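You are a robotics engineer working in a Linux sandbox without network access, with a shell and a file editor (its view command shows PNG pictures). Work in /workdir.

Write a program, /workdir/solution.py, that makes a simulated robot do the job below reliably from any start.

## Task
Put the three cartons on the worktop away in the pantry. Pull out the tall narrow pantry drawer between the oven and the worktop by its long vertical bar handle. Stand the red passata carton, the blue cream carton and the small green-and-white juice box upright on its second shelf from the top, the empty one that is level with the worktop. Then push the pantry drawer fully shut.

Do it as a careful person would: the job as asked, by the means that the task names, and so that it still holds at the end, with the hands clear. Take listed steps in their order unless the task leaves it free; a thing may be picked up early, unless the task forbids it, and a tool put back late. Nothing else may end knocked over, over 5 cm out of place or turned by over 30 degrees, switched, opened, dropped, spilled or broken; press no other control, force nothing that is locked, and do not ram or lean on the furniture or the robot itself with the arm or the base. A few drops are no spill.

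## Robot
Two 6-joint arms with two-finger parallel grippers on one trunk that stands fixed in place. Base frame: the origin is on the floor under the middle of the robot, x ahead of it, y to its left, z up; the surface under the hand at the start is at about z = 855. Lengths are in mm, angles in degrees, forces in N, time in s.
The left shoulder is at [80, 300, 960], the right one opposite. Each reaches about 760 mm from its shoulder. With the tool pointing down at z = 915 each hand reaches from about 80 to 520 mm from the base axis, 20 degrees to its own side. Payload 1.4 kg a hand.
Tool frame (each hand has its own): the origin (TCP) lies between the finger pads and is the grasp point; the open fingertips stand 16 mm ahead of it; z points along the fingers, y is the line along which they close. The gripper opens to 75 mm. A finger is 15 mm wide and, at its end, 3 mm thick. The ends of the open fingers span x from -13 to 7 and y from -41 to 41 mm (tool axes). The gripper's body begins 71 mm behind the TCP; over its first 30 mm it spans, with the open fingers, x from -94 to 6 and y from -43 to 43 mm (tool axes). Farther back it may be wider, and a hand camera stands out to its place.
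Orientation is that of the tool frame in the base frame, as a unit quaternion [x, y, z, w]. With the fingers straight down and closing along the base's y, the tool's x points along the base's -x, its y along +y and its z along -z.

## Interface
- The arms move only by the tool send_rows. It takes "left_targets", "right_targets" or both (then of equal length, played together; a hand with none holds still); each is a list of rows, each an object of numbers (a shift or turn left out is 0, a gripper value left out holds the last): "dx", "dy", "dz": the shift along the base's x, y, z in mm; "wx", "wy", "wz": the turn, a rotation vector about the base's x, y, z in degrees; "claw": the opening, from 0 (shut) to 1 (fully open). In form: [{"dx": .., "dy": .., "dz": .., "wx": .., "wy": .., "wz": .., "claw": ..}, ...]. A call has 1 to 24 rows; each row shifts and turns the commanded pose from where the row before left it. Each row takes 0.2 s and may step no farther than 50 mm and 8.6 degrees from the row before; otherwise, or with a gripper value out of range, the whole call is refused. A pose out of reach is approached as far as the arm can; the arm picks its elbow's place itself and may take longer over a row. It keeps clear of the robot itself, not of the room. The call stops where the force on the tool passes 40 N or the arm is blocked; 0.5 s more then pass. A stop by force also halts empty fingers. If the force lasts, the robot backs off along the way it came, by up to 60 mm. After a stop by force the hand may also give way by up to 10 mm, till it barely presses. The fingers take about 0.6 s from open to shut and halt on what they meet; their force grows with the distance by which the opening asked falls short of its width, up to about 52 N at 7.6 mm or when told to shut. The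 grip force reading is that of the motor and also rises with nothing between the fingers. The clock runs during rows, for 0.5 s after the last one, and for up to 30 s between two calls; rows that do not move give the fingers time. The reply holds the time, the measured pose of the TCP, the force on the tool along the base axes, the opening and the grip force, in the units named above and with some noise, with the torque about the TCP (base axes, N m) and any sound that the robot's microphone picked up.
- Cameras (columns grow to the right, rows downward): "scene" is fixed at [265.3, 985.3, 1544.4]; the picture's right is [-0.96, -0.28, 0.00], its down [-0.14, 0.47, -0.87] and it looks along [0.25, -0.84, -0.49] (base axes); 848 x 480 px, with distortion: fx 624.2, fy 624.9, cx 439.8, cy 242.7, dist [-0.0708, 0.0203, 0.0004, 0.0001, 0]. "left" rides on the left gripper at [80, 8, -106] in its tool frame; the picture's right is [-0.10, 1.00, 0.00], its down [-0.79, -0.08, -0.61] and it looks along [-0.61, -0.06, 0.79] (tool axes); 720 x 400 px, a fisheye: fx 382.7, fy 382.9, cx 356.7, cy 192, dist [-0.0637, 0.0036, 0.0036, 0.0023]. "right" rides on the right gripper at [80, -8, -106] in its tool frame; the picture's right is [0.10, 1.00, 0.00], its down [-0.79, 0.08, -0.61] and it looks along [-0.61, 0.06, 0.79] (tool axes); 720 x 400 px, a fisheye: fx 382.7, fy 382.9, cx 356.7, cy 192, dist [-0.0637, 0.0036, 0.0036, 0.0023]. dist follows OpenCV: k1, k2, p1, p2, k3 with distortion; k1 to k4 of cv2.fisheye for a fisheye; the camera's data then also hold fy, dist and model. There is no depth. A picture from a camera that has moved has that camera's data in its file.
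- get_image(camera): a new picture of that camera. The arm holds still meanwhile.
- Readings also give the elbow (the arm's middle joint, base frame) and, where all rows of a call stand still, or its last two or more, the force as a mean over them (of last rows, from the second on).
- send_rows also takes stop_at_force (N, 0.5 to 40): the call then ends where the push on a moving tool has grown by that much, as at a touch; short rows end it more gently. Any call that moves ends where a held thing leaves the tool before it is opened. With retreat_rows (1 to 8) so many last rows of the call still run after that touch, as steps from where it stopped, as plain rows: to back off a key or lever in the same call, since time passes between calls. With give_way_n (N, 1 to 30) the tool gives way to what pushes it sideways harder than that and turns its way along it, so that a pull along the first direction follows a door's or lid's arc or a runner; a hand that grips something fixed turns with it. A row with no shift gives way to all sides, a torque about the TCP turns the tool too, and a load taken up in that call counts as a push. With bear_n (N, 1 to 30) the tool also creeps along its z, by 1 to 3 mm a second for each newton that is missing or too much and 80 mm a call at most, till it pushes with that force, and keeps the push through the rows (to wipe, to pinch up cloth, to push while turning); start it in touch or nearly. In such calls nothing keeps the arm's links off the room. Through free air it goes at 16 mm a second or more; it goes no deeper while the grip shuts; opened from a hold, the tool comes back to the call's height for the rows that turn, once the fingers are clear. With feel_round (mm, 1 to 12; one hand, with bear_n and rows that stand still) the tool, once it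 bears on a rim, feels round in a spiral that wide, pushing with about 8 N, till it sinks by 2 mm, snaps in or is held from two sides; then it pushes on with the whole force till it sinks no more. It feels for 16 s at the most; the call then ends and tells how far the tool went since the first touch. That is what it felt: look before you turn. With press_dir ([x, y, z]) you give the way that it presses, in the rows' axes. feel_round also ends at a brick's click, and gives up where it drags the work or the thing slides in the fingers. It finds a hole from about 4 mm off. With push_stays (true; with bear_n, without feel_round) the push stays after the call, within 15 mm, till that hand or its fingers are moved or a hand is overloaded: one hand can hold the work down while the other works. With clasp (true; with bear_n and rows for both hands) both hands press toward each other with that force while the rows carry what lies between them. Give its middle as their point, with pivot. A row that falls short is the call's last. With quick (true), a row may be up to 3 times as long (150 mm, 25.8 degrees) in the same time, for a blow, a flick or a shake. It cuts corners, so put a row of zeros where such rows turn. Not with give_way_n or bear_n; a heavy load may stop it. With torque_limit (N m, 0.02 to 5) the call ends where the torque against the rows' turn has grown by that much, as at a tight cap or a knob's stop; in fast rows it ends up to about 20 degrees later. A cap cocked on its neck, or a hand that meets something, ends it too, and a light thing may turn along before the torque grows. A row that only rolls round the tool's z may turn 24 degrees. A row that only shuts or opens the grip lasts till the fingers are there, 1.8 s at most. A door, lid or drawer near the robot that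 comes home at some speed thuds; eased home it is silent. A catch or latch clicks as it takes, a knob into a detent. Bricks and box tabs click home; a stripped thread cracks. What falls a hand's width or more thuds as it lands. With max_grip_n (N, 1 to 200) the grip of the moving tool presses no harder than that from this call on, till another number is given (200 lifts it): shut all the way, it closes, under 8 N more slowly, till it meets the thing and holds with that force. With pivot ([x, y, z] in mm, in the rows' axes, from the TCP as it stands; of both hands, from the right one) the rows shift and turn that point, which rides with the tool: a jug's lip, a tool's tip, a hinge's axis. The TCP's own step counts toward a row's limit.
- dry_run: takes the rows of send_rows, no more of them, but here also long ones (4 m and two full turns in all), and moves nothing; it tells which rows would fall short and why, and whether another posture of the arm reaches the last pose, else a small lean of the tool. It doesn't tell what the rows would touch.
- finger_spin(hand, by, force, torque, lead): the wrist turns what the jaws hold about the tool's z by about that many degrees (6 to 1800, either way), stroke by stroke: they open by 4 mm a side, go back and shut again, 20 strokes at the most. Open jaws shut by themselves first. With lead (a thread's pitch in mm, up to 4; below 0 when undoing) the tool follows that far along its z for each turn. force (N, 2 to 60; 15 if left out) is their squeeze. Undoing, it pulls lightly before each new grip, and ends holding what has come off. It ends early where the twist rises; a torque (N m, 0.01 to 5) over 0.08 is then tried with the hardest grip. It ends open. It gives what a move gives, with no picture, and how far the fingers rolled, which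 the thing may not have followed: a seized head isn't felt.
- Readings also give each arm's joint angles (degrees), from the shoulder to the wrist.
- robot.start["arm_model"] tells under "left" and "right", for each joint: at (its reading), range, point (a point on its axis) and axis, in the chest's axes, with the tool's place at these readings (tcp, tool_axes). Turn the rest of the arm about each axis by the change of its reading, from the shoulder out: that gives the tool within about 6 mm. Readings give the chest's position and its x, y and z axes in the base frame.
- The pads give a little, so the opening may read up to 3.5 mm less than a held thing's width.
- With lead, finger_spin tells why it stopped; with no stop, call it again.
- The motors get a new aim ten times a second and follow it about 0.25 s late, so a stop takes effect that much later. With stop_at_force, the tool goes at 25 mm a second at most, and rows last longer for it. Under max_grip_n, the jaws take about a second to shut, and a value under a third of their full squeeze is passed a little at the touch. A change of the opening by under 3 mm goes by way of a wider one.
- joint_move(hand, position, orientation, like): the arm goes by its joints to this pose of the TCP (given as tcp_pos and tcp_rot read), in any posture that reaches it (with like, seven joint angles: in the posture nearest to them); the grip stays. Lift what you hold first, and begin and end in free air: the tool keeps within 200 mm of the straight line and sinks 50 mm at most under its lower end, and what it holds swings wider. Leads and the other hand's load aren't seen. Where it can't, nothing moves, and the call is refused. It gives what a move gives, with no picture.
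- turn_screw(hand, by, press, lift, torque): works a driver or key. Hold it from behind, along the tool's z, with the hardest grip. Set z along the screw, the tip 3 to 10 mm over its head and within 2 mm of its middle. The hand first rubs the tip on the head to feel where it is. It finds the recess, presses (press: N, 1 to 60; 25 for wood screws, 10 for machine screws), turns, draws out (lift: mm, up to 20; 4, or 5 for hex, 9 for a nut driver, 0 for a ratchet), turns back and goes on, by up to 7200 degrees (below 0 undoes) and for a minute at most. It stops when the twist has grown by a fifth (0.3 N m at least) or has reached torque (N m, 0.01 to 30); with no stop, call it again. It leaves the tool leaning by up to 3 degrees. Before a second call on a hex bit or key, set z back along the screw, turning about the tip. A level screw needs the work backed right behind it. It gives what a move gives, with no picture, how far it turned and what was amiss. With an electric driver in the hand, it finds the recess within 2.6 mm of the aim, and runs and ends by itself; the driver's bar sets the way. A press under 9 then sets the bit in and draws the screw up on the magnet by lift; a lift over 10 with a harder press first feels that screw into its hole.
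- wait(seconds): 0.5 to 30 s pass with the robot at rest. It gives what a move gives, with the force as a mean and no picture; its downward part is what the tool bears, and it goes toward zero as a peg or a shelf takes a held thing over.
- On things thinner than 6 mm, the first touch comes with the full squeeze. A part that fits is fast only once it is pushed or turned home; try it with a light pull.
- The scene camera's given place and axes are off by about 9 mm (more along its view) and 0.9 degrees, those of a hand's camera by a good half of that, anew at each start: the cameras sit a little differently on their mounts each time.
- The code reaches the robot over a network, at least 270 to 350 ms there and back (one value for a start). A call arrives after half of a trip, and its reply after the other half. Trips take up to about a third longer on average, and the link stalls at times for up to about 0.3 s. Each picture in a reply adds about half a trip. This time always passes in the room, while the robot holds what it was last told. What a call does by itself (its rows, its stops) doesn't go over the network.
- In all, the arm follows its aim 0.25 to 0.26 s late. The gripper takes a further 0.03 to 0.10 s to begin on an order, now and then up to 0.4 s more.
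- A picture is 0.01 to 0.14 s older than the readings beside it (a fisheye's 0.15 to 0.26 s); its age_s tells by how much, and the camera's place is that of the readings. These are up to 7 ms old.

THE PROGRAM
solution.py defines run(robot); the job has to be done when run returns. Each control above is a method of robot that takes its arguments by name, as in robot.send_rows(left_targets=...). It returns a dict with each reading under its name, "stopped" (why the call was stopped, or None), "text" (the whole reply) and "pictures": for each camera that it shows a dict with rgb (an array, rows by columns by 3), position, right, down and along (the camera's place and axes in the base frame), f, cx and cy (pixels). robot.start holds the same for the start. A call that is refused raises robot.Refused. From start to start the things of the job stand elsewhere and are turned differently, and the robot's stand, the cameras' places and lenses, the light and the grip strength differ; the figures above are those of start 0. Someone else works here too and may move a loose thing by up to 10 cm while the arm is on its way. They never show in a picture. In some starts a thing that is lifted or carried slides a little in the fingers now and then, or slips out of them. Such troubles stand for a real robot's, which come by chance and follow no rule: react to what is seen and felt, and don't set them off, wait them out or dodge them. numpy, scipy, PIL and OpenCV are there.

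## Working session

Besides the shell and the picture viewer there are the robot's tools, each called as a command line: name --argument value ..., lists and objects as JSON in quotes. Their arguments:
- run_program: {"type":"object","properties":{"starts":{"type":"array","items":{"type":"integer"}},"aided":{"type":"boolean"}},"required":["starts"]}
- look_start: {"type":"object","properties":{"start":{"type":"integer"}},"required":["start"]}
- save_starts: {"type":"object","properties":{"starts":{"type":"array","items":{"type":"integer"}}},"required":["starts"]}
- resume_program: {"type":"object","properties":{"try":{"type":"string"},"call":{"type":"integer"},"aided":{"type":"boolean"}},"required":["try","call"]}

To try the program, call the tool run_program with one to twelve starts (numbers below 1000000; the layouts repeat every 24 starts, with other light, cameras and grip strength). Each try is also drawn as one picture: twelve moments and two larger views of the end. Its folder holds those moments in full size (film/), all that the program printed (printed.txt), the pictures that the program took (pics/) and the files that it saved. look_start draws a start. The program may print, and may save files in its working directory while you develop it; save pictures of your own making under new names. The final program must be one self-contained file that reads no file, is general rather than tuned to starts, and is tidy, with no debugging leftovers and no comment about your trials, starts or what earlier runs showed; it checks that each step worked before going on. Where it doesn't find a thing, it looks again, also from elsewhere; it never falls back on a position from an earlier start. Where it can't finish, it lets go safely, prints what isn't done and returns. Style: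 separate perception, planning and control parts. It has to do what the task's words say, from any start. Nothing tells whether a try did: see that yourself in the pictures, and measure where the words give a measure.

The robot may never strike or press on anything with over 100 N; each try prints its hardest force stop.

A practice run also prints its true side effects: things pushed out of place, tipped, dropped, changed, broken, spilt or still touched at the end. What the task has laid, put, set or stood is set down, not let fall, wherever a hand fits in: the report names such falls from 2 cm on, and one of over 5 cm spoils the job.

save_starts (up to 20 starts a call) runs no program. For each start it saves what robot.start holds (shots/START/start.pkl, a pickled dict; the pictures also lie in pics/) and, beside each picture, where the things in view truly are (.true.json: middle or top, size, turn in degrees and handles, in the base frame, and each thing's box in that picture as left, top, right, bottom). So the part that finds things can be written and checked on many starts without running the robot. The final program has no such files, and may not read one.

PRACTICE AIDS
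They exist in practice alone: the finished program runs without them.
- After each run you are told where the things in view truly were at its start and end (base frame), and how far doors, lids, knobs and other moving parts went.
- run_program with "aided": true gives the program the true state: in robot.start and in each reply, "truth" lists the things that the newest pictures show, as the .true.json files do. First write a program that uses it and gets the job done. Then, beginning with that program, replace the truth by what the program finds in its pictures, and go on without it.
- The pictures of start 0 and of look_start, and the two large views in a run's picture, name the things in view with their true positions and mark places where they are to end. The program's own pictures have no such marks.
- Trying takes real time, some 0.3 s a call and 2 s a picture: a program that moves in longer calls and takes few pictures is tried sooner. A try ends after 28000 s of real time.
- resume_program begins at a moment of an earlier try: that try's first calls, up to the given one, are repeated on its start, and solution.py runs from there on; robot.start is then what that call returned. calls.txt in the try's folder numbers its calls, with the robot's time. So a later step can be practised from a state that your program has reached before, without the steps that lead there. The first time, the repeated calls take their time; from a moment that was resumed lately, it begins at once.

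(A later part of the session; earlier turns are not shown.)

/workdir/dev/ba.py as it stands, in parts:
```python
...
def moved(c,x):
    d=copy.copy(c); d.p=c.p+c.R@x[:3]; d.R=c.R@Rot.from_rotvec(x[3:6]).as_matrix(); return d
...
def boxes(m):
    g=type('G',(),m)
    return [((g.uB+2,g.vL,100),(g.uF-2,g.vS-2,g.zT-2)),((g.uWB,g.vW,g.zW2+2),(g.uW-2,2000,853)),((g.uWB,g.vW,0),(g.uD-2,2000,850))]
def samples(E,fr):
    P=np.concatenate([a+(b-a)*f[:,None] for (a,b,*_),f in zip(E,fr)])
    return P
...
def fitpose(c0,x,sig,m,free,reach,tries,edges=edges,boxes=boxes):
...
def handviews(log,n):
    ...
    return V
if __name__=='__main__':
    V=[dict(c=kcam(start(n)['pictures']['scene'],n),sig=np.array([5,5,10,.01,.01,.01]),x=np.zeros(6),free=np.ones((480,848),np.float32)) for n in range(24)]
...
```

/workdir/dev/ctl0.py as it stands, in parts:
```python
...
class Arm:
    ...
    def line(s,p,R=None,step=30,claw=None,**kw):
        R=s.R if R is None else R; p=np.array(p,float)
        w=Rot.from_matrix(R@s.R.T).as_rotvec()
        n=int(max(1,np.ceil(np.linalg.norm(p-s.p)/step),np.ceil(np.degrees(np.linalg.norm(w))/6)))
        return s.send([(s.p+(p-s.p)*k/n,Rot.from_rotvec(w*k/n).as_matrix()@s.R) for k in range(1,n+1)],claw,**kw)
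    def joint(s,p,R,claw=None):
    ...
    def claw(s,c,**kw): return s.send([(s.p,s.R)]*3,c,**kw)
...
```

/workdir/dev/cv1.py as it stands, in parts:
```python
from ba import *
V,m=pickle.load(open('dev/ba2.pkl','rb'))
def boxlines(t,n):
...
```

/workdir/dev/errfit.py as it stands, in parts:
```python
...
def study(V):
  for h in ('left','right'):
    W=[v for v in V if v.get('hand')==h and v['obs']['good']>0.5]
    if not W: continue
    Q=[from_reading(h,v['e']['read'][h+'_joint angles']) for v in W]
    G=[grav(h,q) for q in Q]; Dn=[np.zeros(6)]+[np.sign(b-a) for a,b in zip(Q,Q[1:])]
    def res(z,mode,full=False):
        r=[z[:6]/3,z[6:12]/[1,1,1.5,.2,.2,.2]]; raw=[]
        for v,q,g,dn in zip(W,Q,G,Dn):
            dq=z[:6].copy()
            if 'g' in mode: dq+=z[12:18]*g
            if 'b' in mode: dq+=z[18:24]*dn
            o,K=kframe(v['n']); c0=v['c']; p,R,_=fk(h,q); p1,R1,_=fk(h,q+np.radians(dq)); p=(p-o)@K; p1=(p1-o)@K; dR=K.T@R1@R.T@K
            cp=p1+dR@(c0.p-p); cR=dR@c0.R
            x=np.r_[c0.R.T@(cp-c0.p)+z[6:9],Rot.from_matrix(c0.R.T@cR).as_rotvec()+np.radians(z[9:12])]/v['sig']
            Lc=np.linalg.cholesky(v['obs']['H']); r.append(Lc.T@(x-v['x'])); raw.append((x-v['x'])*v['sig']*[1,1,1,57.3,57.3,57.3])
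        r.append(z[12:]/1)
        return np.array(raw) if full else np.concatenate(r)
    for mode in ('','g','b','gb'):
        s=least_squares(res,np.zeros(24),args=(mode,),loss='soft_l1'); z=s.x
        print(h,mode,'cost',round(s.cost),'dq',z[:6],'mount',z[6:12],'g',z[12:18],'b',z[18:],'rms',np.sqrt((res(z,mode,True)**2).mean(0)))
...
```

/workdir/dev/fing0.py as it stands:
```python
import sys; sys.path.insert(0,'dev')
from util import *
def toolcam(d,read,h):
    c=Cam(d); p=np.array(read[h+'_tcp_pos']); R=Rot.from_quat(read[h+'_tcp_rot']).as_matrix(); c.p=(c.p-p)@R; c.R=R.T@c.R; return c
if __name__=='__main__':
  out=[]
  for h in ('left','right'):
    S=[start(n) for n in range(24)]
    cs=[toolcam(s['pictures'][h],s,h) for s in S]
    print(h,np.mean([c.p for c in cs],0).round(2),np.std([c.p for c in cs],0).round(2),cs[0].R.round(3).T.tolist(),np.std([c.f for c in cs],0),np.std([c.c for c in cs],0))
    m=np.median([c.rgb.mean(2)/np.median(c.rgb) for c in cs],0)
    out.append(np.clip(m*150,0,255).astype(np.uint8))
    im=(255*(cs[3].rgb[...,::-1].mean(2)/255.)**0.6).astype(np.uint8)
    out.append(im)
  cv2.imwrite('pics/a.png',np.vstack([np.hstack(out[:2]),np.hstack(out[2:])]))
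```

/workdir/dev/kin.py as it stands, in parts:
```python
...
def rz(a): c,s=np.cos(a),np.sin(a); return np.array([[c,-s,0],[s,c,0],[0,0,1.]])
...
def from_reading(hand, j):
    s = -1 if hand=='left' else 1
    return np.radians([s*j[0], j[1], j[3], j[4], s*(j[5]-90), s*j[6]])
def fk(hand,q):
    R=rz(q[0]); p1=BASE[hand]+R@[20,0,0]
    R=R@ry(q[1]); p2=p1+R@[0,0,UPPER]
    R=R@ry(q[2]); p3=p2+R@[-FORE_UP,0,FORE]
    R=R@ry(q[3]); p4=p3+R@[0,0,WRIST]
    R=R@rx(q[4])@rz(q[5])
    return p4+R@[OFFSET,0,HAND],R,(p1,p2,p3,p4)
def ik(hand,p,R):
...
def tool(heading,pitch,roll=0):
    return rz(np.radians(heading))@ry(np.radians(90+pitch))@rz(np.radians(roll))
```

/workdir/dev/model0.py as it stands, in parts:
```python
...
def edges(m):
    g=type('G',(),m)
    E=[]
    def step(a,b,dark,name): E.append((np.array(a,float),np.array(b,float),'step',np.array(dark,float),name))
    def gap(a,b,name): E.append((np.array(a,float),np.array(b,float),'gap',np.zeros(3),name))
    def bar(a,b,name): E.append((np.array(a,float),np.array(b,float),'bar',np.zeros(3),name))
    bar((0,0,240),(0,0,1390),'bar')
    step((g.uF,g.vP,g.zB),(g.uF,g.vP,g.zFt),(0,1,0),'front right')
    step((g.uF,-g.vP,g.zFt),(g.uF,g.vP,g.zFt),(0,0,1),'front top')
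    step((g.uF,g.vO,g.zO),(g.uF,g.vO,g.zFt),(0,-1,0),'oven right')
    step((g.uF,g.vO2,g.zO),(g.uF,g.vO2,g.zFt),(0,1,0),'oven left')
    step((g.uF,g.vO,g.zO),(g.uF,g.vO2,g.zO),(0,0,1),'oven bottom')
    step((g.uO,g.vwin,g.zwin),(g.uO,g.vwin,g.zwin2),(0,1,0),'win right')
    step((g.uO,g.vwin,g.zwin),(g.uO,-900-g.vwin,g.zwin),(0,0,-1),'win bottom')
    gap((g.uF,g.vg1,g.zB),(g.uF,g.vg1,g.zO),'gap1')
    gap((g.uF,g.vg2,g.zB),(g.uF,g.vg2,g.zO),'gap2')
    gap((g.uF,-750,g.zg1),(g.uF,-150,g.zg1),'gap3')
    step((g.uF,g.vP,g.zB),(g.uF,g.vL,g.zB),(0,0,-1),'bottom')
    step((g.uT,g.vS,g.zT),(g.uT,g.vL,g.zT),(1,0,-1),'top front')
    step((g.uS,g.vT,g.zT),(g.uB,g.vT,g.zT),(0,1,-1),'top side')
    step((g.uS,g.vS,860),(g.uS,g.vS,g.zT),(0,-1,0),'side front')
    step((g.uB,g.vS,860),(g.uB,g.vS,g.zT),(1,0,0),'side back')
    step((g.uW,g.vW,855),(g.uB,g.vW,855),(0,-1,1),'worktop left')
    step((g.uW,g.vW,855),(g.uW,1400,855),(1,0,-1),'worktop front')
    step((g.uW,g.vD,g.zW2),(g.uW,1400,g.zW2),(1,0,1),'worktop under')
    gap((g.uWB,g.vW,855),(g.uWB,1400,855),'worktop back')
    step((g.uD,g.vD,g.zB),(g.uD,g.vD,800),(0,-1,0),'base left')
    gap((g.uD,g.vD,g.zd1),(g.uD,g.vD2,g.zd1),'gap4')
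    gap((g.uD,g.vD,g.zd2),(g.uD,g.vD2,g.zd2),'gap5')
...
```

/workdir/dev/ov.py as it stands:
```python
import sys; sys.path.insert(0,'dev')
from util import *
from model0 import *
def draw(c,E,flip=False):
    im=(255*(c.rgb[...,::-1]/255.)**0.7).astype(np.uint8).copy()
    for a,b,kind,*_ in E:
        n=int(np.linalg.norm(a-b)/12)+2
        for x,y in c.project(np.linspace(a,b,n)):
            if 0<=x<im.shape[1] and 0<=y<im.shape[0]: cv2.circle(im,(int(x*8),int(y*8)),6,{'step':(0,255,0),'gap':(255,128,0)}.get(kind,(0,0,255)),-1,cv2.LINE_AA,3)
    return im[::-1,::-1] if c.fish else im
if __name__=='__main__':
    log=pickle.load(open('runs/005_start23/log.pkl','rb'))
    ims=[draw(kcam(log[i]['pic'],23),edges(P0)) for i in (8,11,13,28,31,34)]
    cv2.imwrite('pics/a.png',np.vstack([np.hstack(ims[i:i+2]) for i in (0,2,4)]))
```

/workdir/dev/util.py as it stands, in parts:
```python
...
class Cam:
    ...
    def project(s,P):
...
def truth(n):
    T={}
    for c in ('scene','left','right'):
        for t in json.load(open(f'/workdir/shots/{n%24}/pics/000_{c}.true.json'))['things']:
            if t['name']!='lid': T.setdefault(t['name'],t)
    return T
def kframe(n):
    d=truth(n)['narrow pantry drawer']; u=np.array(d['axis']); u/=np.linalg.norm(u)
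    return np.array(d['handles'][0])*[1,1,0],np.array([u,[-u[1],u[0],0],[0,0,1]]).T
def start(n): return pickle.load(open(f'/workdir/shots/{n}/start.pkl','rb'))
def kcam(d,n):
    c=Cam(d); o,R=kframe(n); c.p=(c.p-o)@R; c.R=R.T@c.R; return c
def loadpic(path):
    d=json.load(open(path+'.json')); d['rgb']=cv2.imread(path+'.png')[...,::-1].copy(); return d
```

View /workdir/pics/a.png

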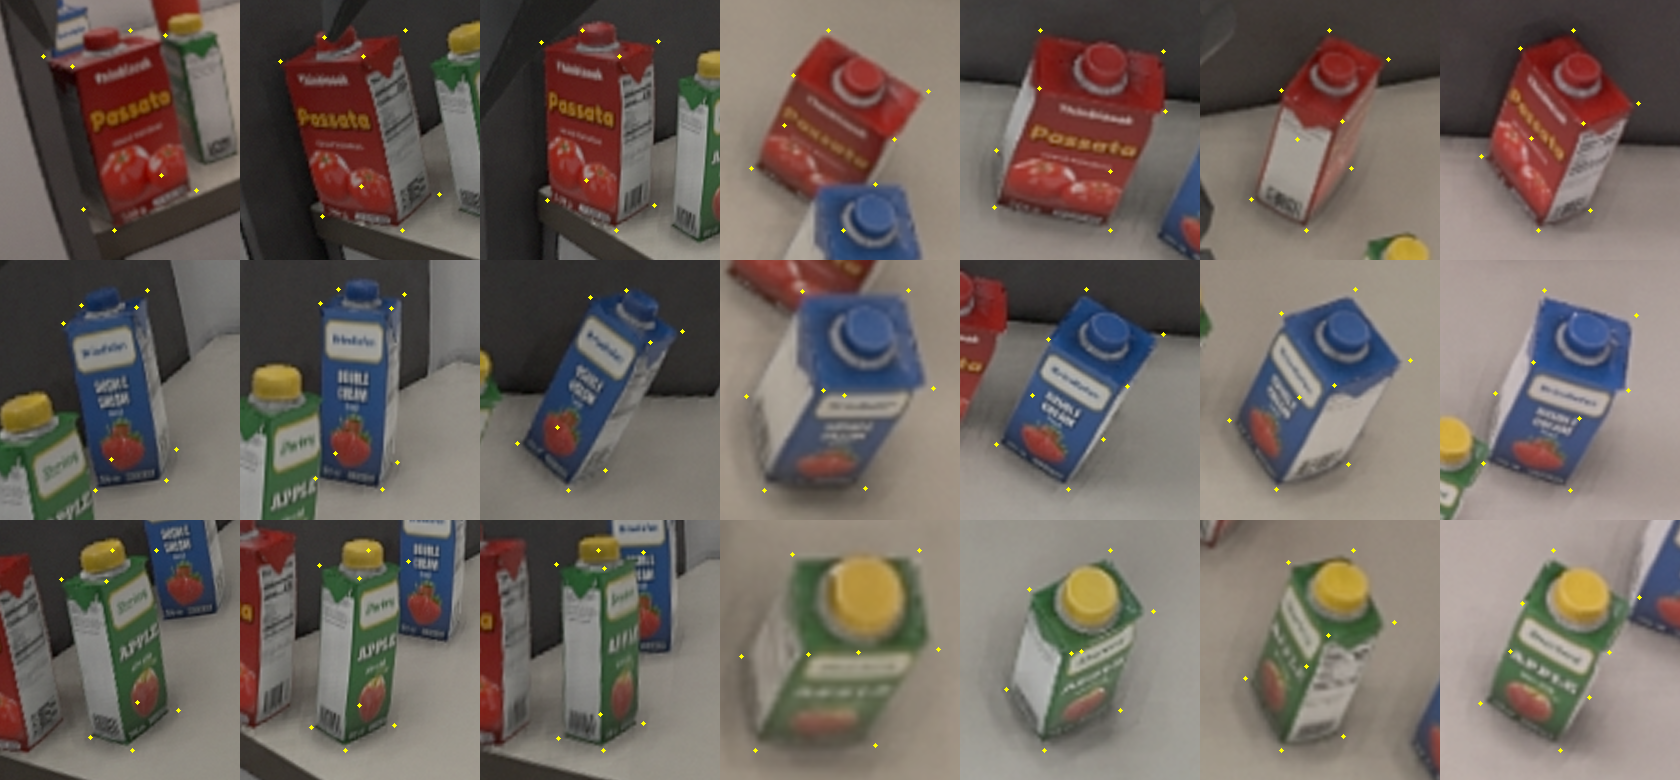

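```bash
cd /workdir
cat > dev/ex3.py <<'E'
def run(robot):
    L,Rr=Arm(robot,'left'),Arm(robot,'right')
    L.p+=[0,0,5]; Rr.p+=[0,0,5]
    log=[]
    def snap(a,cam,tag):
        r=robot.get_image(camera=cam)
        log.append(dict(tag=tag,cam=cam,pic=r['pictures'][cam],read={k:v for k,v in a.last.items() if k not in('pictures',)},truth=r.get('truth'),cmd=(a.p,a.R)))
    T={t['name']:t for t in robot.start['truth']}
    d=T['narrow pantry drawer']
    H=np.array(d['handles'][0])+[0,0,40]; u=np.array(d['axis']); u/=np.linalg.norm(u); v=np.array([-u[1],u[0],0])
    Rr.line(Rr.p+[-20,0,110]); Rr.joint([330,-330,1100],tool(-10,55))
    rng=np.random.default_rng(1)
    def ok(a,p,R):
        q=ik(a.hand,p,R)
        return not(q is None or abs(q[3])>1.48 or abs(q[4])>1.2 or abs(q[5])>1.9 or not 0.6<q[2]<2.8 or q[1]<-0.7)
    for name in ('passata carton','double cream carton','juice box'):
        k=0
        while k<4:
            h=rng.uniform(-80,0); pt=rng.uniform(50,75); dist=rng.uniform(90,220)
            p=np.array(T[name]['centre'])*[1,1,0]-rz(np.radians(h+rng.uniform(-15,15)))[:,0]*dist+[0,0,rng.uniform(1050,1090)]
            if ok(Rr,p,tool(h,pt)) and (p-H)@v>330: Rr.joint(p,tool(h,pt)); snap(Rr,'right','carton'); k+=1
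    Rr.joint([330,-330,1100],tool(0,55))
    R0=tool(-35,0)
    L.joint(H-R0[:,2]*120,R0); snap(L,'left','shut')
    L.line(H+R0[:,2]*5,step=15); L.claw(0)
    L.line(H+u*40,step=6); L.line(H+u*410,tool(-20,0),step=15)
    L.claw(0.7); L.line(L.p-L.R[:,2]*45,step=10)
    snap(L,'scene','open')
    def tour(a,ur,vr,hr,n):
        k=0
        while k<n:
            p=H*[1,1,0]+u*rng.uniform(*ur)+v*rng.uniform(*vr)+[0,0,rng.uniform(960,1120)]
            R=tool(rng.uniform(*hr),rng.uniform(15,60),rng.uniform(-10,10))
            if ok(a,p,R): a.joint(p,R); snap(a,a.hand,'open'); k+=1
    Rr.joint(H*[1,1,0]+u*150+v*330+[0,0,1050],tool(40,40))
    tour(Rr,(70,280),(210,360),(20,70),22)
    pickle.dump(log,open('log.pkl','wb'))
E
cat dev/kin.py dev/ctl0.py dev/ex3.py > solution.py
```

```text
(no output)
```

run_program --starts '[13]' --aided true

```text
start 13: the program ran to its end; ended at 105 s after 82 calls; force stops 0; side effects: none; picture: runs/006_start13/film.png
truly, at the start (base frame, mm): narrow pantry drawer middle [813.0, -117.0, 745.0], slid to 0.0 (shut 0.0, open 440.0); juice box middle [447.0, -611.0, 914.0], turned 152.0 degrees; passata carton middle [546.0, -458.0, 921.0], turned 89.0 degrees; double cream carton middle [462.0, -525.0, 921.0], turned -46.0 degrees; lid middle [546.0, -458.0, 986.0], turned 89.0 degrees; lid middle [462.0, -525.0, 986.0], turned -46.0 degrees; lid middle [447.0, -611.0, 971.0], turned 152.0 degrees; top drawer middle [443.0, -630.0, 723.0], slid to 0.0 (shut 0.0, open 430.0)
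truly, at the end (base frame, mm): narrow pantry drawer middle [522.0, 174.0, 745.0], slid to 411.7 (shut 0.0, open 440.0); juice box middle [447.0, -611.0, 914.0], turned 152.0 degrees; narrow pantry third shelf top [591.0, 105.0, 850.0], turned -45.0 degrees; passata carton middle [546.0, -458.0, 921.0], turned 89.0 degrees; double cream carton middle [462.0, -525.0, 921.0], turned -46.0 degrees; orange marmalade jar middle [467.0, 229.0, 1181.0], turned -135.0 degrees; lid middle [467.0, 229.0, 1229.0], turned -135.0 degrees; honey jar middle [559.0, 137.0, 1178.0], turned -135.0 degrees; lid middle [559.0, 137.0, 1222.0], turned -135.0 degrees; can of tuna middle [651.0, 45.0, 1149.0], turned -135.0 degrees; lid middle [546.0, -458.0, 986.0], turned 89.0 degrees
truly, parts that move: narrow pantry drawer slides from 0 (shut) to 440 (open) mm: 0 at the start, 0 to 411.7 on the way, 411.7 at the end; top drawer slides from 0 (shut) to 430 (open) mm: 0 at the start, 0 to 0 on the way, 0 at the end
 -7. 101.  24.  16.  -0.]
right t 69.5 cmd [ 363.5   -5.1 1119.4] err [ 1.7 -0.4 -7.8] [-0.6  0.3 -0.1] F [3.7, 5.3, 5.1] w 75.1 0.0 stop None []
  q [ 38. -23. 119.  26.  10.   5.]
right t 71.4 cmd [ 345.8 -107.7 1071.7] err [ 1.9  3.2 -3.5] [-0.1 -0.3  0.1] F [2.0, 3.3, 3.1] w 75.1 0.1 stop None []
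  q [ 45.  -2.  97.  44. -12. -16.]
right t 73.9 cmd [ 317.9  -14.6 1053.8] err [ 0.5 -2.3 -6.3] [ 0.3  0.  -0.7] F [-3.3, -3.5, -3.6] w 75.1 0.0 stop None []
  q [ 47. -10. 135.  -6.  15.   4.]
right t 76.4 cmd [359.4 -37.4 977.6] err [ 0.6  0.4 -7.2] [-0.9  0.4  0.3] F [3.5, 2.8, 0.9] w 75.1 0.2 stop None []
  q [ 31.   3.  75.  66. -17. -17.]
right t 78.8 cmd [ 357.4  -79.7 1115.5] err [-2.1  0.2 -4.8] [-0.  -0.2 -0.2] F [-0.7, 1.2, -2.0] w 75.1 0.1 stop None []
  q [ 47. -40. 138.  11.   2.   0.]
right t 81.3 cmd [ 279.   -73.7 1070.3] err [ 0.5  0.1 -5. ] [-0.5  0.5 -0.1] F [3.9, 1.4, 4.6] w 75.1 0.1 stop None []
  q [ 25.  -0. 110.  13. -29. -12.]
right t 83.6 cmd [ 419.3  -47.5 1041. ] err [-1.2 -0.1 -3.5] [ 0.3 -0.4 -0. ] F [-5.8, -1.2, -4.2] w 75.1 0.2 stop None []
  q [ 44.  -6. 100.  25.   4.   9.]
right t 85.5 cmd [ 371.1   -2.8 1114.4] err [  2.4  -0.5 -10.2] [-0.7  0.3  0.2] F [2.5, 3.2, 0.4] w 75.1 0.0 stop None []
  q [ 23. -22. 142.  -4. -15.  -1.]
right t 87.8 cmd [ 368.7 -124.3  990.1] err [ 0.3 -0.1 -5.1] [-0.3  0.8 -0.3] F [2.9, 2.5, 3.2] w 75.1 0.1 stop None []
  q [ 31. -25. 118.  38. -19. -19.]
right t 89.9 cmd [ 303.7 -110.5 1060. ] err [ 1.9 -1.  -9.6] [-0.5  0.8 -0.5] F [-0.2, -0.1, -3.6] w 75.1 0.1 stop None []
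  q [ 30. -14. 119.  41. -25. -35.]
right t 91.9 cmd [ 306.5 -106.1  992.2] err [ 0.9  0.6 -3.5] [ 0.1 -0.7 -0.2] F [-1.2, 0.0, 1.5] w 75.1 0.0 stop None []
  q [ 48. -18. 141. -17.   3.   1.]
right t 94.8 cmd [ 329.3  -10.1 1021. ] err [ 1.2 -0.1 -6.8] [-0.8  0.2  0. ] F [2.6, 1.6, 1.3] w 75.1 0.1 stop None []
  q [ 62. -11. 114.  12.  18.  17.]
right t 96.6 cmd [ 290.5   49.  1079.7] err [-1.1 -2.  -7.2] [-0.1 -0.3  0.4] F [-1.4, -4.1, -3.1] w 75.1 0.1 stop None []
  q [28. 17. 57. 70. -3. -2.]
right t 99.1 cmd [ 430.3  -94.7 1119.8] err [-0.7  1.6 -3.4] [ 0.2 -0.3 -0.2] F [-6.6, -3.8, -6.5] w 75.1 0.1 stop None []
  q [ 49. -27. 146. -13.  -8.  -3.]
right t 101.8 cmd [ 278.5  -12.2 1018. ] err [ 2.7 -1.2 -6.8] [-0.4  0.3 -0.9] F [4.2, 2.7, 1.4] w 75.1 0.2 stop None []
  q [ 42.  -8. 124.  15.   8.   5.]
right t 104.3 cmd [359.2 -60.4 980.4] err [-2.4  0.9 -5.4] [ 0.1 -0.2  0.5] F [-2.5, -3.2, -1.6] w 75.1 0.3 stop None []
```

```bash
cd /workdir; cat > dev/ba3.py <<'E'
from ba import *
import model0
D0=dict(zS=850,zSu=838,zJ=1130,zJu=1118,vSh=114.5,vR=112,zR=900,uI=-70,uSh=-75,zL=570,zRj=1180,zRl=620,uS=-50,vS=164.5,vC=147,uFo=-50,vFo=145,rbar=7.5)
def edges2(m,op):
    g=type('G',(),m); E=[]
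    for e in model0.edges(m):
        if e[4] in ('bar','front right','front top','side front','bottom','gap1'):
            if op>0 or e[4]=='side front': continue
        E.append(e)
    def add(a,b,kind,d,name): E.append((np.array(a,float),np.array(b,float),kind,np.array(d,float),name))
    if op>0:
        u0=op+g.uSh-5; u1=-45
        add((op,0,240),(op,0,1390),'bar',(0,0,0),'obar')
        add((op+g.uFo,g.vFo,200),(op+g.uFo,g.vFo,1440),'any',(0,0,0),'front outer')
        add((op+g.uI,g.vFo,200),(op+g.uI,g.vFo,1440),'any',(0,0,0),'front inner')
        add((op+g.uI,-g.vFo,200),(op+g.uI,-g.vFo,1440),'any',(0,0,0),'front far')
        add((g.uS,g.vC,200),(g.uS,g.vC,1440),'any',(0,0,0),'carcass inner')
        for s in (1,-1):
            for z,n in ((g.zS,'top'),(g.zSu,'under'),(g.zJ,'jtop'),(g.zJu,'junder'),(g.zL,'ltop')): add((u0,s*g.vSh,z),(u1,s*g.vSh,z),'any',(0,0,0),f'shelf {n} {s}')
            for z,n in ((g.zR,''),(g.zRj,'j'),(g.zRl,'l')): add((u0,s*g.vR,z),(u1,s*g.vR,z),'rail',(0,0,0),f'rail{n} {s}')
    return E
def boxes2(m,op):
    g=type('G',(),m); B=boxes(m)
    if op>0:
        B+=[((op+g.uI+1,-144,150),(op+g.uFo-1,144,1443))]+[((-60,-113,z-11),(op-76,113,z-1)) for z in (g.zS,g.zJ,g.zL)]
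    return B
if __name__=='__main__':
    V,m=pickle.load(open('dev/ba2.pkl','rb')); m={**m,**D0}
    W=handviews(pickle.load(open('runs/006_start13/log.pkl','rb')),13)
    for v in V: v['op']=0
    for v in W:
        v['op']=411.7*(v['e']['tag']=='open')
        kw=dict(edges=lambda m:edges2(m,v['op']),boxes=lambda m:boxes2(m,v['op']))
        v['x'],_=fitpose(v['c'],v['x'],v['sig'],m,v['free'],50,6000,**kw); v['x'],v['obs']=fitpose(v['c'],v['x'],v['sig'],m,v['free'],12,0,**kw)
    print([round(float(v['obs']['good']),2) for v in W])
    pickle.dump((V+W,m),open('dev/ba3.pkl','wb'))
    ims=[]
    for i in (14,17,22,28):
        v=W[i]; c=moved(v['c'],v['x']*v['sig']); print(c.p.round()); ims+=[draw(c,[]),draw(c,edges2(m,v['op']))]
    cv2.imwrite('pics/a.png',np.vstack([np.hstack(ims[i:i+2]) for i in (0,2,4,6)]))
E
python3 dev/ba3.py
```

```text
left mount [ 3.249e+00 -8.060e-01 -3.958e+00  1.000e-03  6.000e-03  8.000e-03]
right mount [-8.370e-01 -7.000e-02 -5.622e+00  3.000e-03 -2.000e-03 -6.000e-03]
[0.86, 0.89, 0.72, 0.91, 0.78, 0.74, 0.85, 0.7, 0.72, 0.85, 0.81, 0.93, 0.93, 0.45, 0.53, 0.55, 0.56, 0.75, 0.55, 0.76, 0.62, 0.61, 0.81, 0.67, 0.72, 0.51, 0.73, 0.69, 0.6, 0.62, 0.76, 0.5, 0.58, 0.63, 0.65]
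[ 151.  460. 1107.]
[ 97. 408. 966.]
[165. 401. 950.]
[ 107.  477. 1049.]
```

View /workdir/pics/a.png

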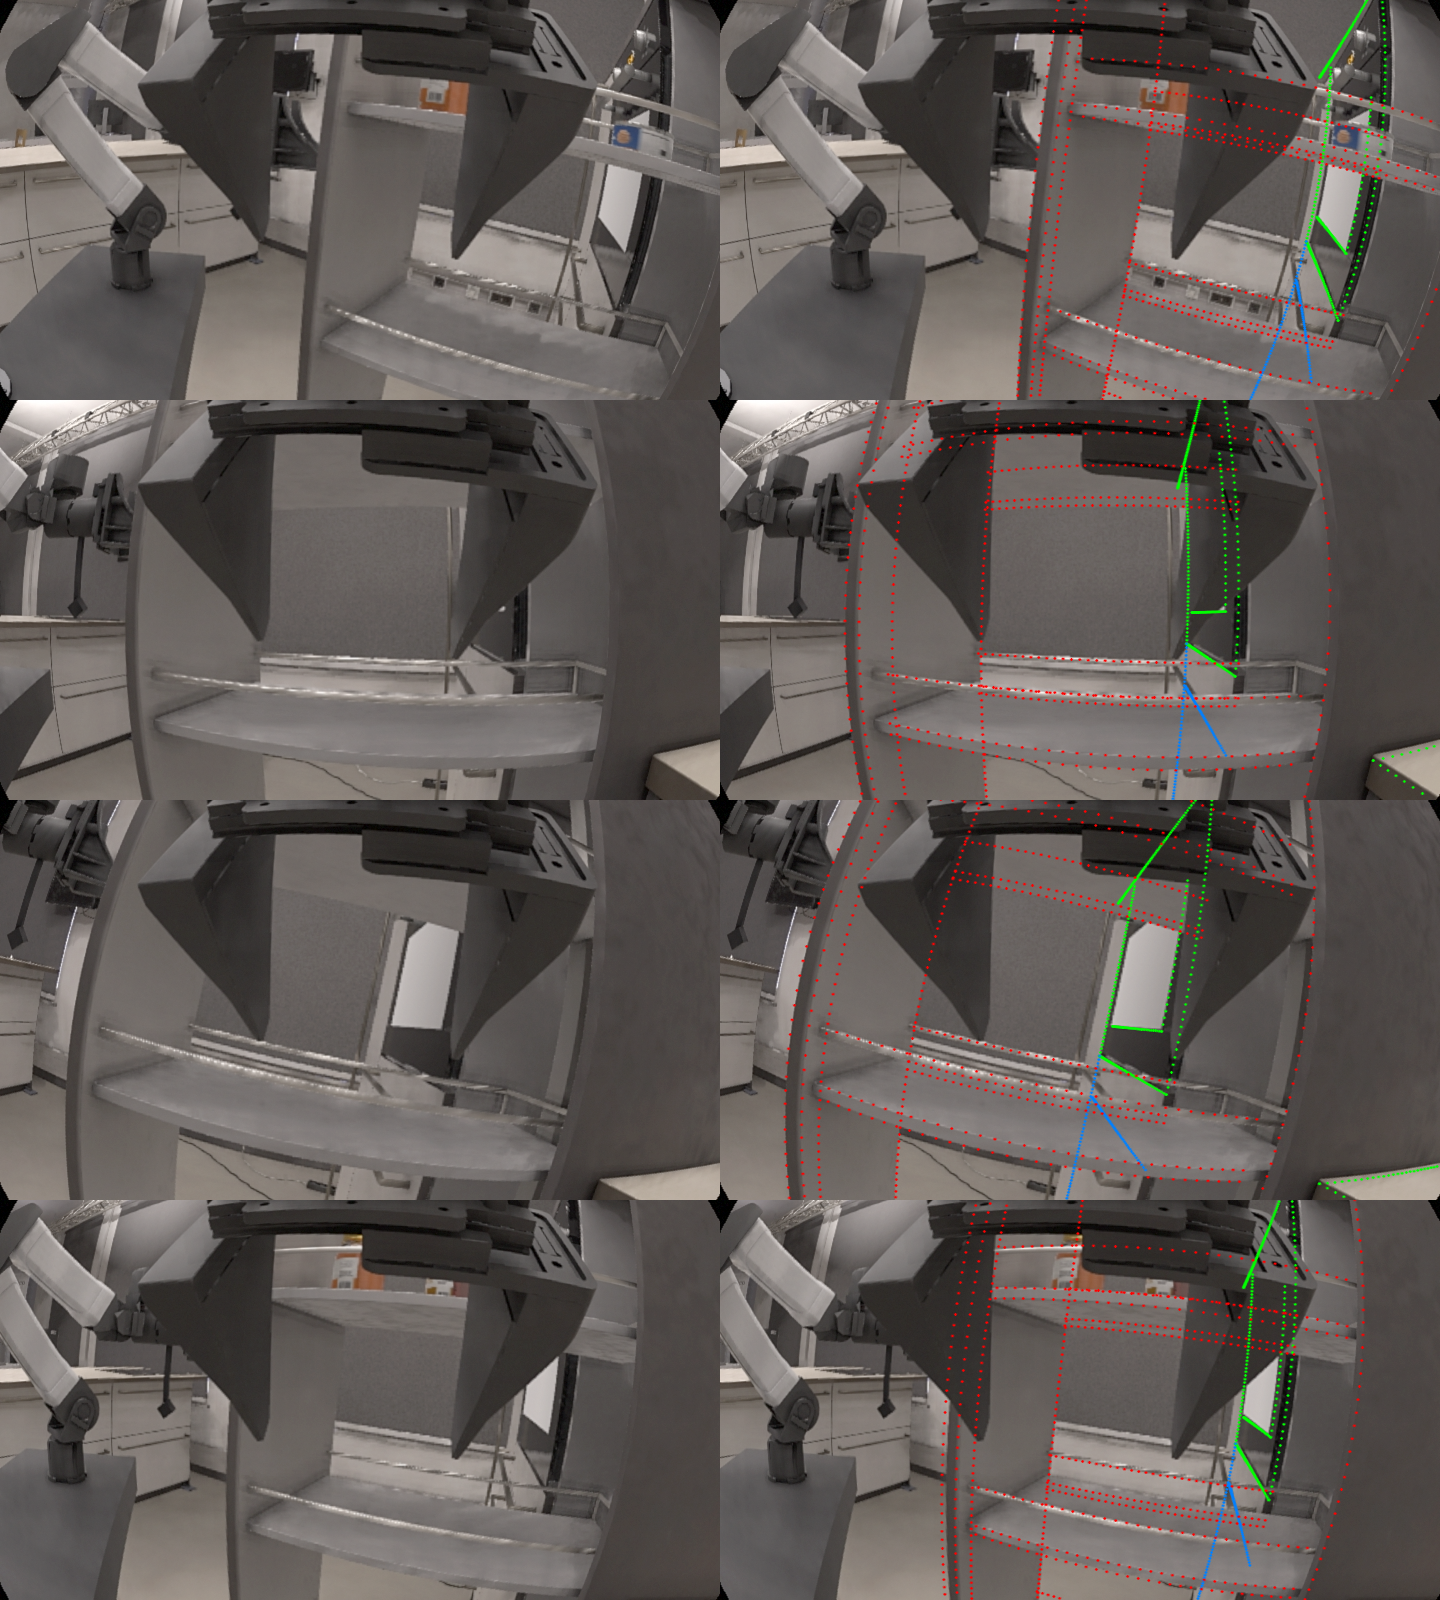

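```bash
cd /workdir; cat > dev/ba4.py <<'E'
from ba import *
from kin import *
import model0
from ba3 import boxes2
from scipy.optimize import least_squares
np.set_printoptions(linewidth=200,suppress=True,precision=2)
def edges3(m,op,eye,n):
    g=type('G',(),m); E=[]
    for e in model0.edges(m):
        if e[4]=='side front' or (op>0 and e[4] in ('bar','front right','front top','bottom','gap1','oven right')): continue
        E.append(e)
    def add(a,b,kind,d,name,faces=None,outline=False):
        a=np.array(a,float)
        if faces:
            k=sum(np.dot(eye-a,f)>0 for f in faces)
            if k==0 or (outline and k==2): return
        E.append((a,np.array(b,float),kind,np.array(d,float),name))
    if eye[1]<150: add((g.uS,g.vS,880),(g.uS,g.vS,1440),'step',(-1,-1,0),'side front')
    if op>0:
        u0=op-85; u1=-45
        add((op,0,240),(op,0,1390),'bar',(0,0,0),'obar')
        add((op+g.uF,g.vFo,200),(op+g.uF,g.vFo,1440),'any',(0,0,0),'front outer',[(1,0,0),(0,1,0)])
        add((op+g.uI,g.vFo,200),(op+g.uI,g.vFo,1440),'any',(0,0,0),'front inner',[(-1,0,0),(0,1,0)])
        add((op+g.uI,-g.vFo,200),(op+g.uI,-g.vFo,1440),'any',(0,0,0),'front far',[(-1,0,0),(0,-1,0)])
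        add((g.uS2,g.vC,200),(g.uS2,g.vC,1440),'any',(0,0,0),'carcass inner',[(1,0,0),(0,-1,0)])
        for s in (1,-1):
            for z,nm,f in ((g.zS,'top',1),(g.zSu,'under',-1),(g.zJ,'jtop',1),(g.zJu,'junder',-1),(g.zL,'ltop',1)): add((u0,s*g.vSh,z),(u1,s*g.vSh,z),'any',(0,0,0),f'shelf {nm} {s}',[(0,s,0),(0,0,f)])
            for z,nm in ((g.zR,''),(g.zRj,'j'),(g.zRl,'l')): add((u0,s*g.vR,z),(u1,s*g.vR,z),'rail',(0,0,0),f'rail{nm} {s}')
    return E
def rebase(W,h):
    Q=[from_reading(h,v['e']['read'][h+'_joint angles']) for v in W]
    def pred(z,v,q):
        o,K=kframe(v['n']); c0=v['raw']; p,R,_=fk(h,q); p1,R1,_=fk(h,q+np.radians(z[:6])); p=(p-o)@K; p1=(p1-o)@K; dR=K.T@R1@R.T@K
        c=copy.copy(c0); c.p=p1+dR@(c0.p-p); c.R=dR@c0.R; return moved(c,np.r_[z[6:9],np.radians(z[9:])])
    def diff(a,b): return np.r_[a.R.T@(b.p-a.p),Rot.from_matrix(a.R.T@b.R).as_rotvec()]
    cur=[moved(v['c'],v['x']*v['sig']) for v in W]
    Ls=[np.linalg.cholesky(np.linalg.inv(np.linalg.inv(v['obs']['H'])*np.outer(v['sig'],v['sig'])+np.diag([1.5]*3+[.003]*3)**2)) for v in W]
    def res(z): return np.concatenate([z[:6]/2,z[6:]/[1,1,1.5,.25,.25,.25]]+[L.T@diff(c,pred(z,v,q))*(v['obs']['good']>0.6) for v,q,c,L in zip(W,Q,cur,Ls)])
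    z=least_squares(res,np.zeros(12),loss='soft_l1').x; print(h,z)
    for v,q in zip(W,Q): v['c']=pred(z,v,q); v['sig']=np.array([2,2,2,.004,.004,.004]); v['x']=np.zeros(6)
def bundle2(V,m,keys):
    nk=len(keys); N=nk+6*len(V); H=np.zeros((N,N)); b=np.zeros(N); stats={}
    for i,v in enumerate(V):
        o=v['obs']; Es=[v['ef'](m)]+[v['ef']({**m,k:m[k]+0.5}) for k in keys]
        def r(E,x): return ((moved(v['c'],x*v['sig']).project(samples(E,o['fr']))-o['q'])*o['n']).sum(1)
        r0=r(Es[0],v['x']); w=o['ok']/(1+(r0/1.5)**2)/4*(o['good']>0.3)
        J=np.stack([(r(E,v['x'])-r0)*2 for E in Es[1:]]+[(r(Es[0],v['x']+e*.02)-r0)*50 for e in np.eye(6)],1)
        ix=np.r_[np.arange(nk),nk+6*i+np.arange(6)]
        H[np.ix_(ix,ix)]+=J.T@(J*w[:,None]); b[ix]-=J.T@(w*r0); H[ix[nk:],ix[nk:]]+=1; b[ix[nk:]]-=v['x']
        for j,rr,ok in zip(o['idx'],r0,o['ok']): stats.setdefault(Es[0][j][4],[]).append((abs(rr),ok))
    H[np.arange(nk),np.arange(nk)]+=1/15**2; d=np.linalg.solve(H,b)
    for k,dk in zip(keys,d): m[k]+=dk
    for i,v in enumerate(V): v['x']=v['x']+d[nk+6*i:nk+6*i+6]
    return {k:(len(s),round(float(np.mean([o for _,o in s])),2),round(float(np.median([r for r,o in s if o] or [9])),2)) for k,s in stats.items()}
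if __name__=='__main__':
    V,m=pickle.load(open('dev/ba3.pkl','rb')); m.update(uS2=-50,uS=-50)
    V.append(dict(c=kcam(loadpic('runs/004_start4/pics/026_scene'),4),sig=V[4]['sig'],x=V[4]['x'].copy(),free=V[4]['free'],op=418.3))
    for v in V:
        v['raw']=v['c']; v['ef']=lambda m,v=v,eye=moved(v['c'],v['x']*v['sig']).p:edges3(m,v['op'],eye,0)
    keys='uF vP vS uS zT zFt uB uW zW2 uWB vW uD zO vO zB zg1 zd1 zd2 vD vwin zwin vO2 vg1 vg2 uT vT uO zSu zJu vSh vR zR uI zL zRj zRl vC vFo uS2'.split()
    for it in range(9):
        if it in (0,2,4,6):
            for n,h in ((23,'left'),(23,'right'),(13,'right')): rebase([v for v in V if v.get('n')==n and v.get('hand')==h],h)
        fitpose.gate=[5,4,4,3,3,2,2,2,2][it]
        for v in V:
            kw=dict(edges=v['ef'],boxes=lambda m:boxes2(m,v['op']))
            if it in (0,2,4,6) and v['c'].fish: v['x'],_=fitpose(v['c'],v['x'],v['sig'],m,v['free'],20,500,**kw)
            v['x'],v['obs']=fitpose(v['c'],v['x'],v['sig'],m,v['free'],14,0,**kw)
        st=bundle2(V,m,keys)
    print({k:round(float(m[k]),1) for k in keys}); print(st); print(np.array([v['obs']['good'] for v in V[64:]]))
    print(np.sqrt(np.mean([(v['x']*v['sig'])**2 for v in V if v['c'].fish],0))*[1,1,1,57,57,57])
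    ims=[]
    for i in (14,17,22,28):
        v=V[64+i]; c=moved(v['c'],v['x']*v['sig']); ims+=[draw(c,v['ef'](m))]
    cv2.imwrite('pics/a.png',np.vstack([np.hstack(ims[i:i+2]) for i in (0,2)]))
    for v in V: del v['ef']
    pickle.dump((V,m),open('dev/ba4.pkl','wb'))
E
time python3 dev/ba4.py
```

```text
left [ 0.65 -1.01  0.83 -1.66  1.72 -0.94 -0.74  2.74 -1.25 -0.31 -0.22 -0.05]
right [-0.74  0.06  0.36  1.39 -0.91  2.04  0.23  0.24  3.23 -0.18 -0.11 -0.09]
right [-0.53  3.27 -2.95  4.32 -0.82 -3.41 -0.93 -0.48 -0.04  0.05  0.14  0.27]
left [ 0.59 -1.07  0.89 -1.68  1.73 -0.93 -0.54  3.   -1.69 -0.32 -0.19 -0.06]
right [-0.75  0.3   0.19  1.39 -0.87  2.06 -0.07  0.33  1.95 -0.17 -0.07 -0.01]
right [-0.64  3.41 -3.44  4.68 -0.73 -3.21 -0.   -1.15 -1.48  0.11  0.45  0.17]
left [ 0.59 -1.07  0.89 -1.69  1.74 -0.94 -0.49  3.07 -1.98 -0.31 -0.19 -0.06]
right [-0.74  0.37  0.14  1.39 -0.86  2.09 -0.06  0.41  1.32 -0.17 -0.08 -0.02]
right [-0.79  3.45 -3.44  4.67 -0.58 -3.17  0.07 -1.03 -2.03  0.13  0.72  0.17]
left [ 0.59 -1.07  0.89 -1.68  1.74 -0.96 -0.6   3.22 -2.35 -0.3  -0.21 -0.06]
right [-0.69  0.55 -0.06  1.51 -0.78  2.13 -0.31  0.31  0.81 -0.18 -0.06  0.03]
right [-0.82  3.33 -3.13  4.54 -0.51 -3.34 -0.28 -1.67 -2.1   0.15  0.66  0.34]
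{'uF': -50.3, 'vP': 145.3, 'vS': 165.9, 'uS': -53.2, 'zT': 1468.8, 'zFt': 1443.8, 'uB': -631.6, 'uW': -100.1, 'zW2': 826.3, 'uWB': -705.0, 'vW': 172.7, 'uD': -104.3, 'zO': 875.1, 'vO': -145.9, 'zB': 142.9, 'zg1': 746.1, 'zd1': 677.0, 'zd2': 383.7, 'vD': 196.0, 'vwin': -230.8, 'zwin': 972.5, 'vO2': -768.6, 'vg1': -147.7, 'vg2': -773.0, 'uT': -48.2, 'vT': 165.8, 'uO': -48.5, 'zSu': 839.6, 'zJu': 1119.0, 'vSh': 127.8, 'vR': 122.8, 'zR': 897.6, 'uI': -65.2, 'zL': 562.0, 'zRj': 1178.4, 'zRl': 607.9, 'vC': 147.4, 'vFo': 148.8, 'uS2': -50.7}
{'bar': (2136, 0.93, 0.14), 'front right': (2268, 0.91, 0.13), 'oven right': (1284, 0.98, 0.15), 'oven bottom': (720, 0.98, 0.12), 'win right': (827, 0.93, 0.21), 'win bottom': (453, 0.97, 0.15), 'gap1': (604, 0.73, 0.12), 'gap3': (608, 0.88, 0.13), 'worktop front': (1433, 0.88, 0.17), 'worktop under': (1153, 0.58, 0.23), 'worktop back': (1534, 0.88, 0.24), 'base left': (389, 0.8, 0.24), 'gap4': (625, 0.81, 0.13), 'gap5': (338, 0.64, 0.14), 'side front': (357, 0.92, 0.11), 'front top': (313, 0.96, 0.12), 'oven left': (681, 0.95, 0.29), 'gap2': (766, 0.6, 0.27), 'bottom': (602, 0.88, 0.18), 'side back': (961, 0.92, 0.14), 'worktop left': (961, 0.81, 0.38), 'top front': (646, 0.71, 0.15), 'top side': (634, 0.74, 0.1), 'front outer': (753, 0.95, 0.21), 'front inner': (731, 0.99, 0.32), 'front far': (454, 0.68, 0.34), 'carcass inner': (713, 0.82, 0.28), 'shelf top 1': (438, 0.99, 0.21), 'shelf under 1': (396, 0.91, 0.33), 'shelf jtop 1': (383, 0.99, 0.42), 'shelf junder 1': (436, 0.95, 0.36), 'rail 1': (659, 0.91, 0.27), 'shelf top -1': (494, 0.85, 0.45), 'shelf junder -1': (272, 0.94, 0.25), 'rail -1': (526, 0.87, 0.57), 'railj -1': (94, 0.74, 0.93), 'raill -1': (98, 0.3, 0.87), 'railj 1': (155, 0.84, 0.3), 'shelf ltop -1': (88, 0.93, 0.41), 'shelf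 jtop -1': (41, 0.83, 0.63), 'shelf ltop 1': (13, 0.54, 1.3), 'raill 1': (13, 0.08, 1.03)}
[0.9  0.89 0.79 0.91 0.67 0.69 0.82 0.66 0.71 0.83 0.7  0.92 0.93 0.84 0.81 0.75 0.85 0.85 0.81 0.8  0.85 0.74 0.9  0.8  0.82 0.78 0.78 0.85 0.79 0.83 0.87 0.68 0.83 0.85 0.8  0.81]
[2.24 2.54 1.72 0.24 0.27 0.15]
real	2m6.198s
user	2m28.824s
sys	0m2.114s
```

```bash
cd /workdir
cat > dev/cv2b.py <<'E'
from ba import *
V,m=pickle.load(open('dev/ba4.pkl','rb'))
rows=[]
for name,(a,b) in (('passata carton',(70,42)),('double cream carton',(50,50)),('juice box',(42,32))):
    cand=[]
    for i,v in enumerate(V[:-1]):
        n=v.get('n',i); c=moved(v['c'],v['x']*v['sig']); t=truth(n)[name]; o,K=kframe(n)
        R=K.T@Rot.from_euler('z',t['yaw'],degrees=True).as_matrix(); p=(np.array([*t['centre'][:2],855])-o)@K
        c.p=(c.p-p)@R; c.R=R.T@c.R
        for f,(ax,val) in enumerate(((1,b/2),(1,-b/2),(0,a/2),(0,-a/2),(2,120 if a>45 else 105))):
            ctr=np.array([0,0,60.]); ctr[ax]=val; d=c.p-ctr; cos=d[ax]*np.sign(val)/np.linalg.norm(d)
            uv=c.project(np.array([[0,0,0],[0,0,130.]])).astype(int)
            if cos>0.4 and (uv>15).all() and (uv<np.array(c.rgb.shape[1::-1])-15).all() and v['free'][uv[:,1],uv[:,0]].all(): cand.append((f,cos*c.f[0]/np.linalg.norm(d),c,ax,val))
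    row=[]
    for f in range(5):
        L=sorted([c for c in cand if c[0]==f],key=lambda c:-c[1])
        for _,sc,c,ax,val in (L[:1]+L[2:3] if f in (0,2) else L[:1]):
            A,B=np.meshgrid(np.arange(-48,48,.4),np.arange(145,-10,-.4)); Vv=np.full_like(A,val)
            P=np.stack({0:[Vv,A,B],1:[A,Vv,B],2:[A,B-70,Vv]}[ax],-1); uv=c.project(P).astype(np.float32)
            im=cv2.remap((255*(c.rgb[...,::-1]/255.)**0.75).astype(np.uint8),uv[...,0],uv[...,1],cv2.INTER_CUBIC)
            for x in range(-40,41,10):
                for z in range(0,141,10): cv2.circle(im,(int((x+48)*2.5),int((145-z)*2.5)),1+(x==0 and z%50==0),(0,255,255),-1)
            cv2.putText(im,str(f),(3,15),0,.5,(255,255,255)); row.append(im)
    rows.append(np.hstack(row+[np.zeros_like(row[0])]*(7-len(row))))
cv2.imwrite('pics/a.png',np.vstack(rows))
E
python3 dev/cv2b.py
```

```text
(no output)
```

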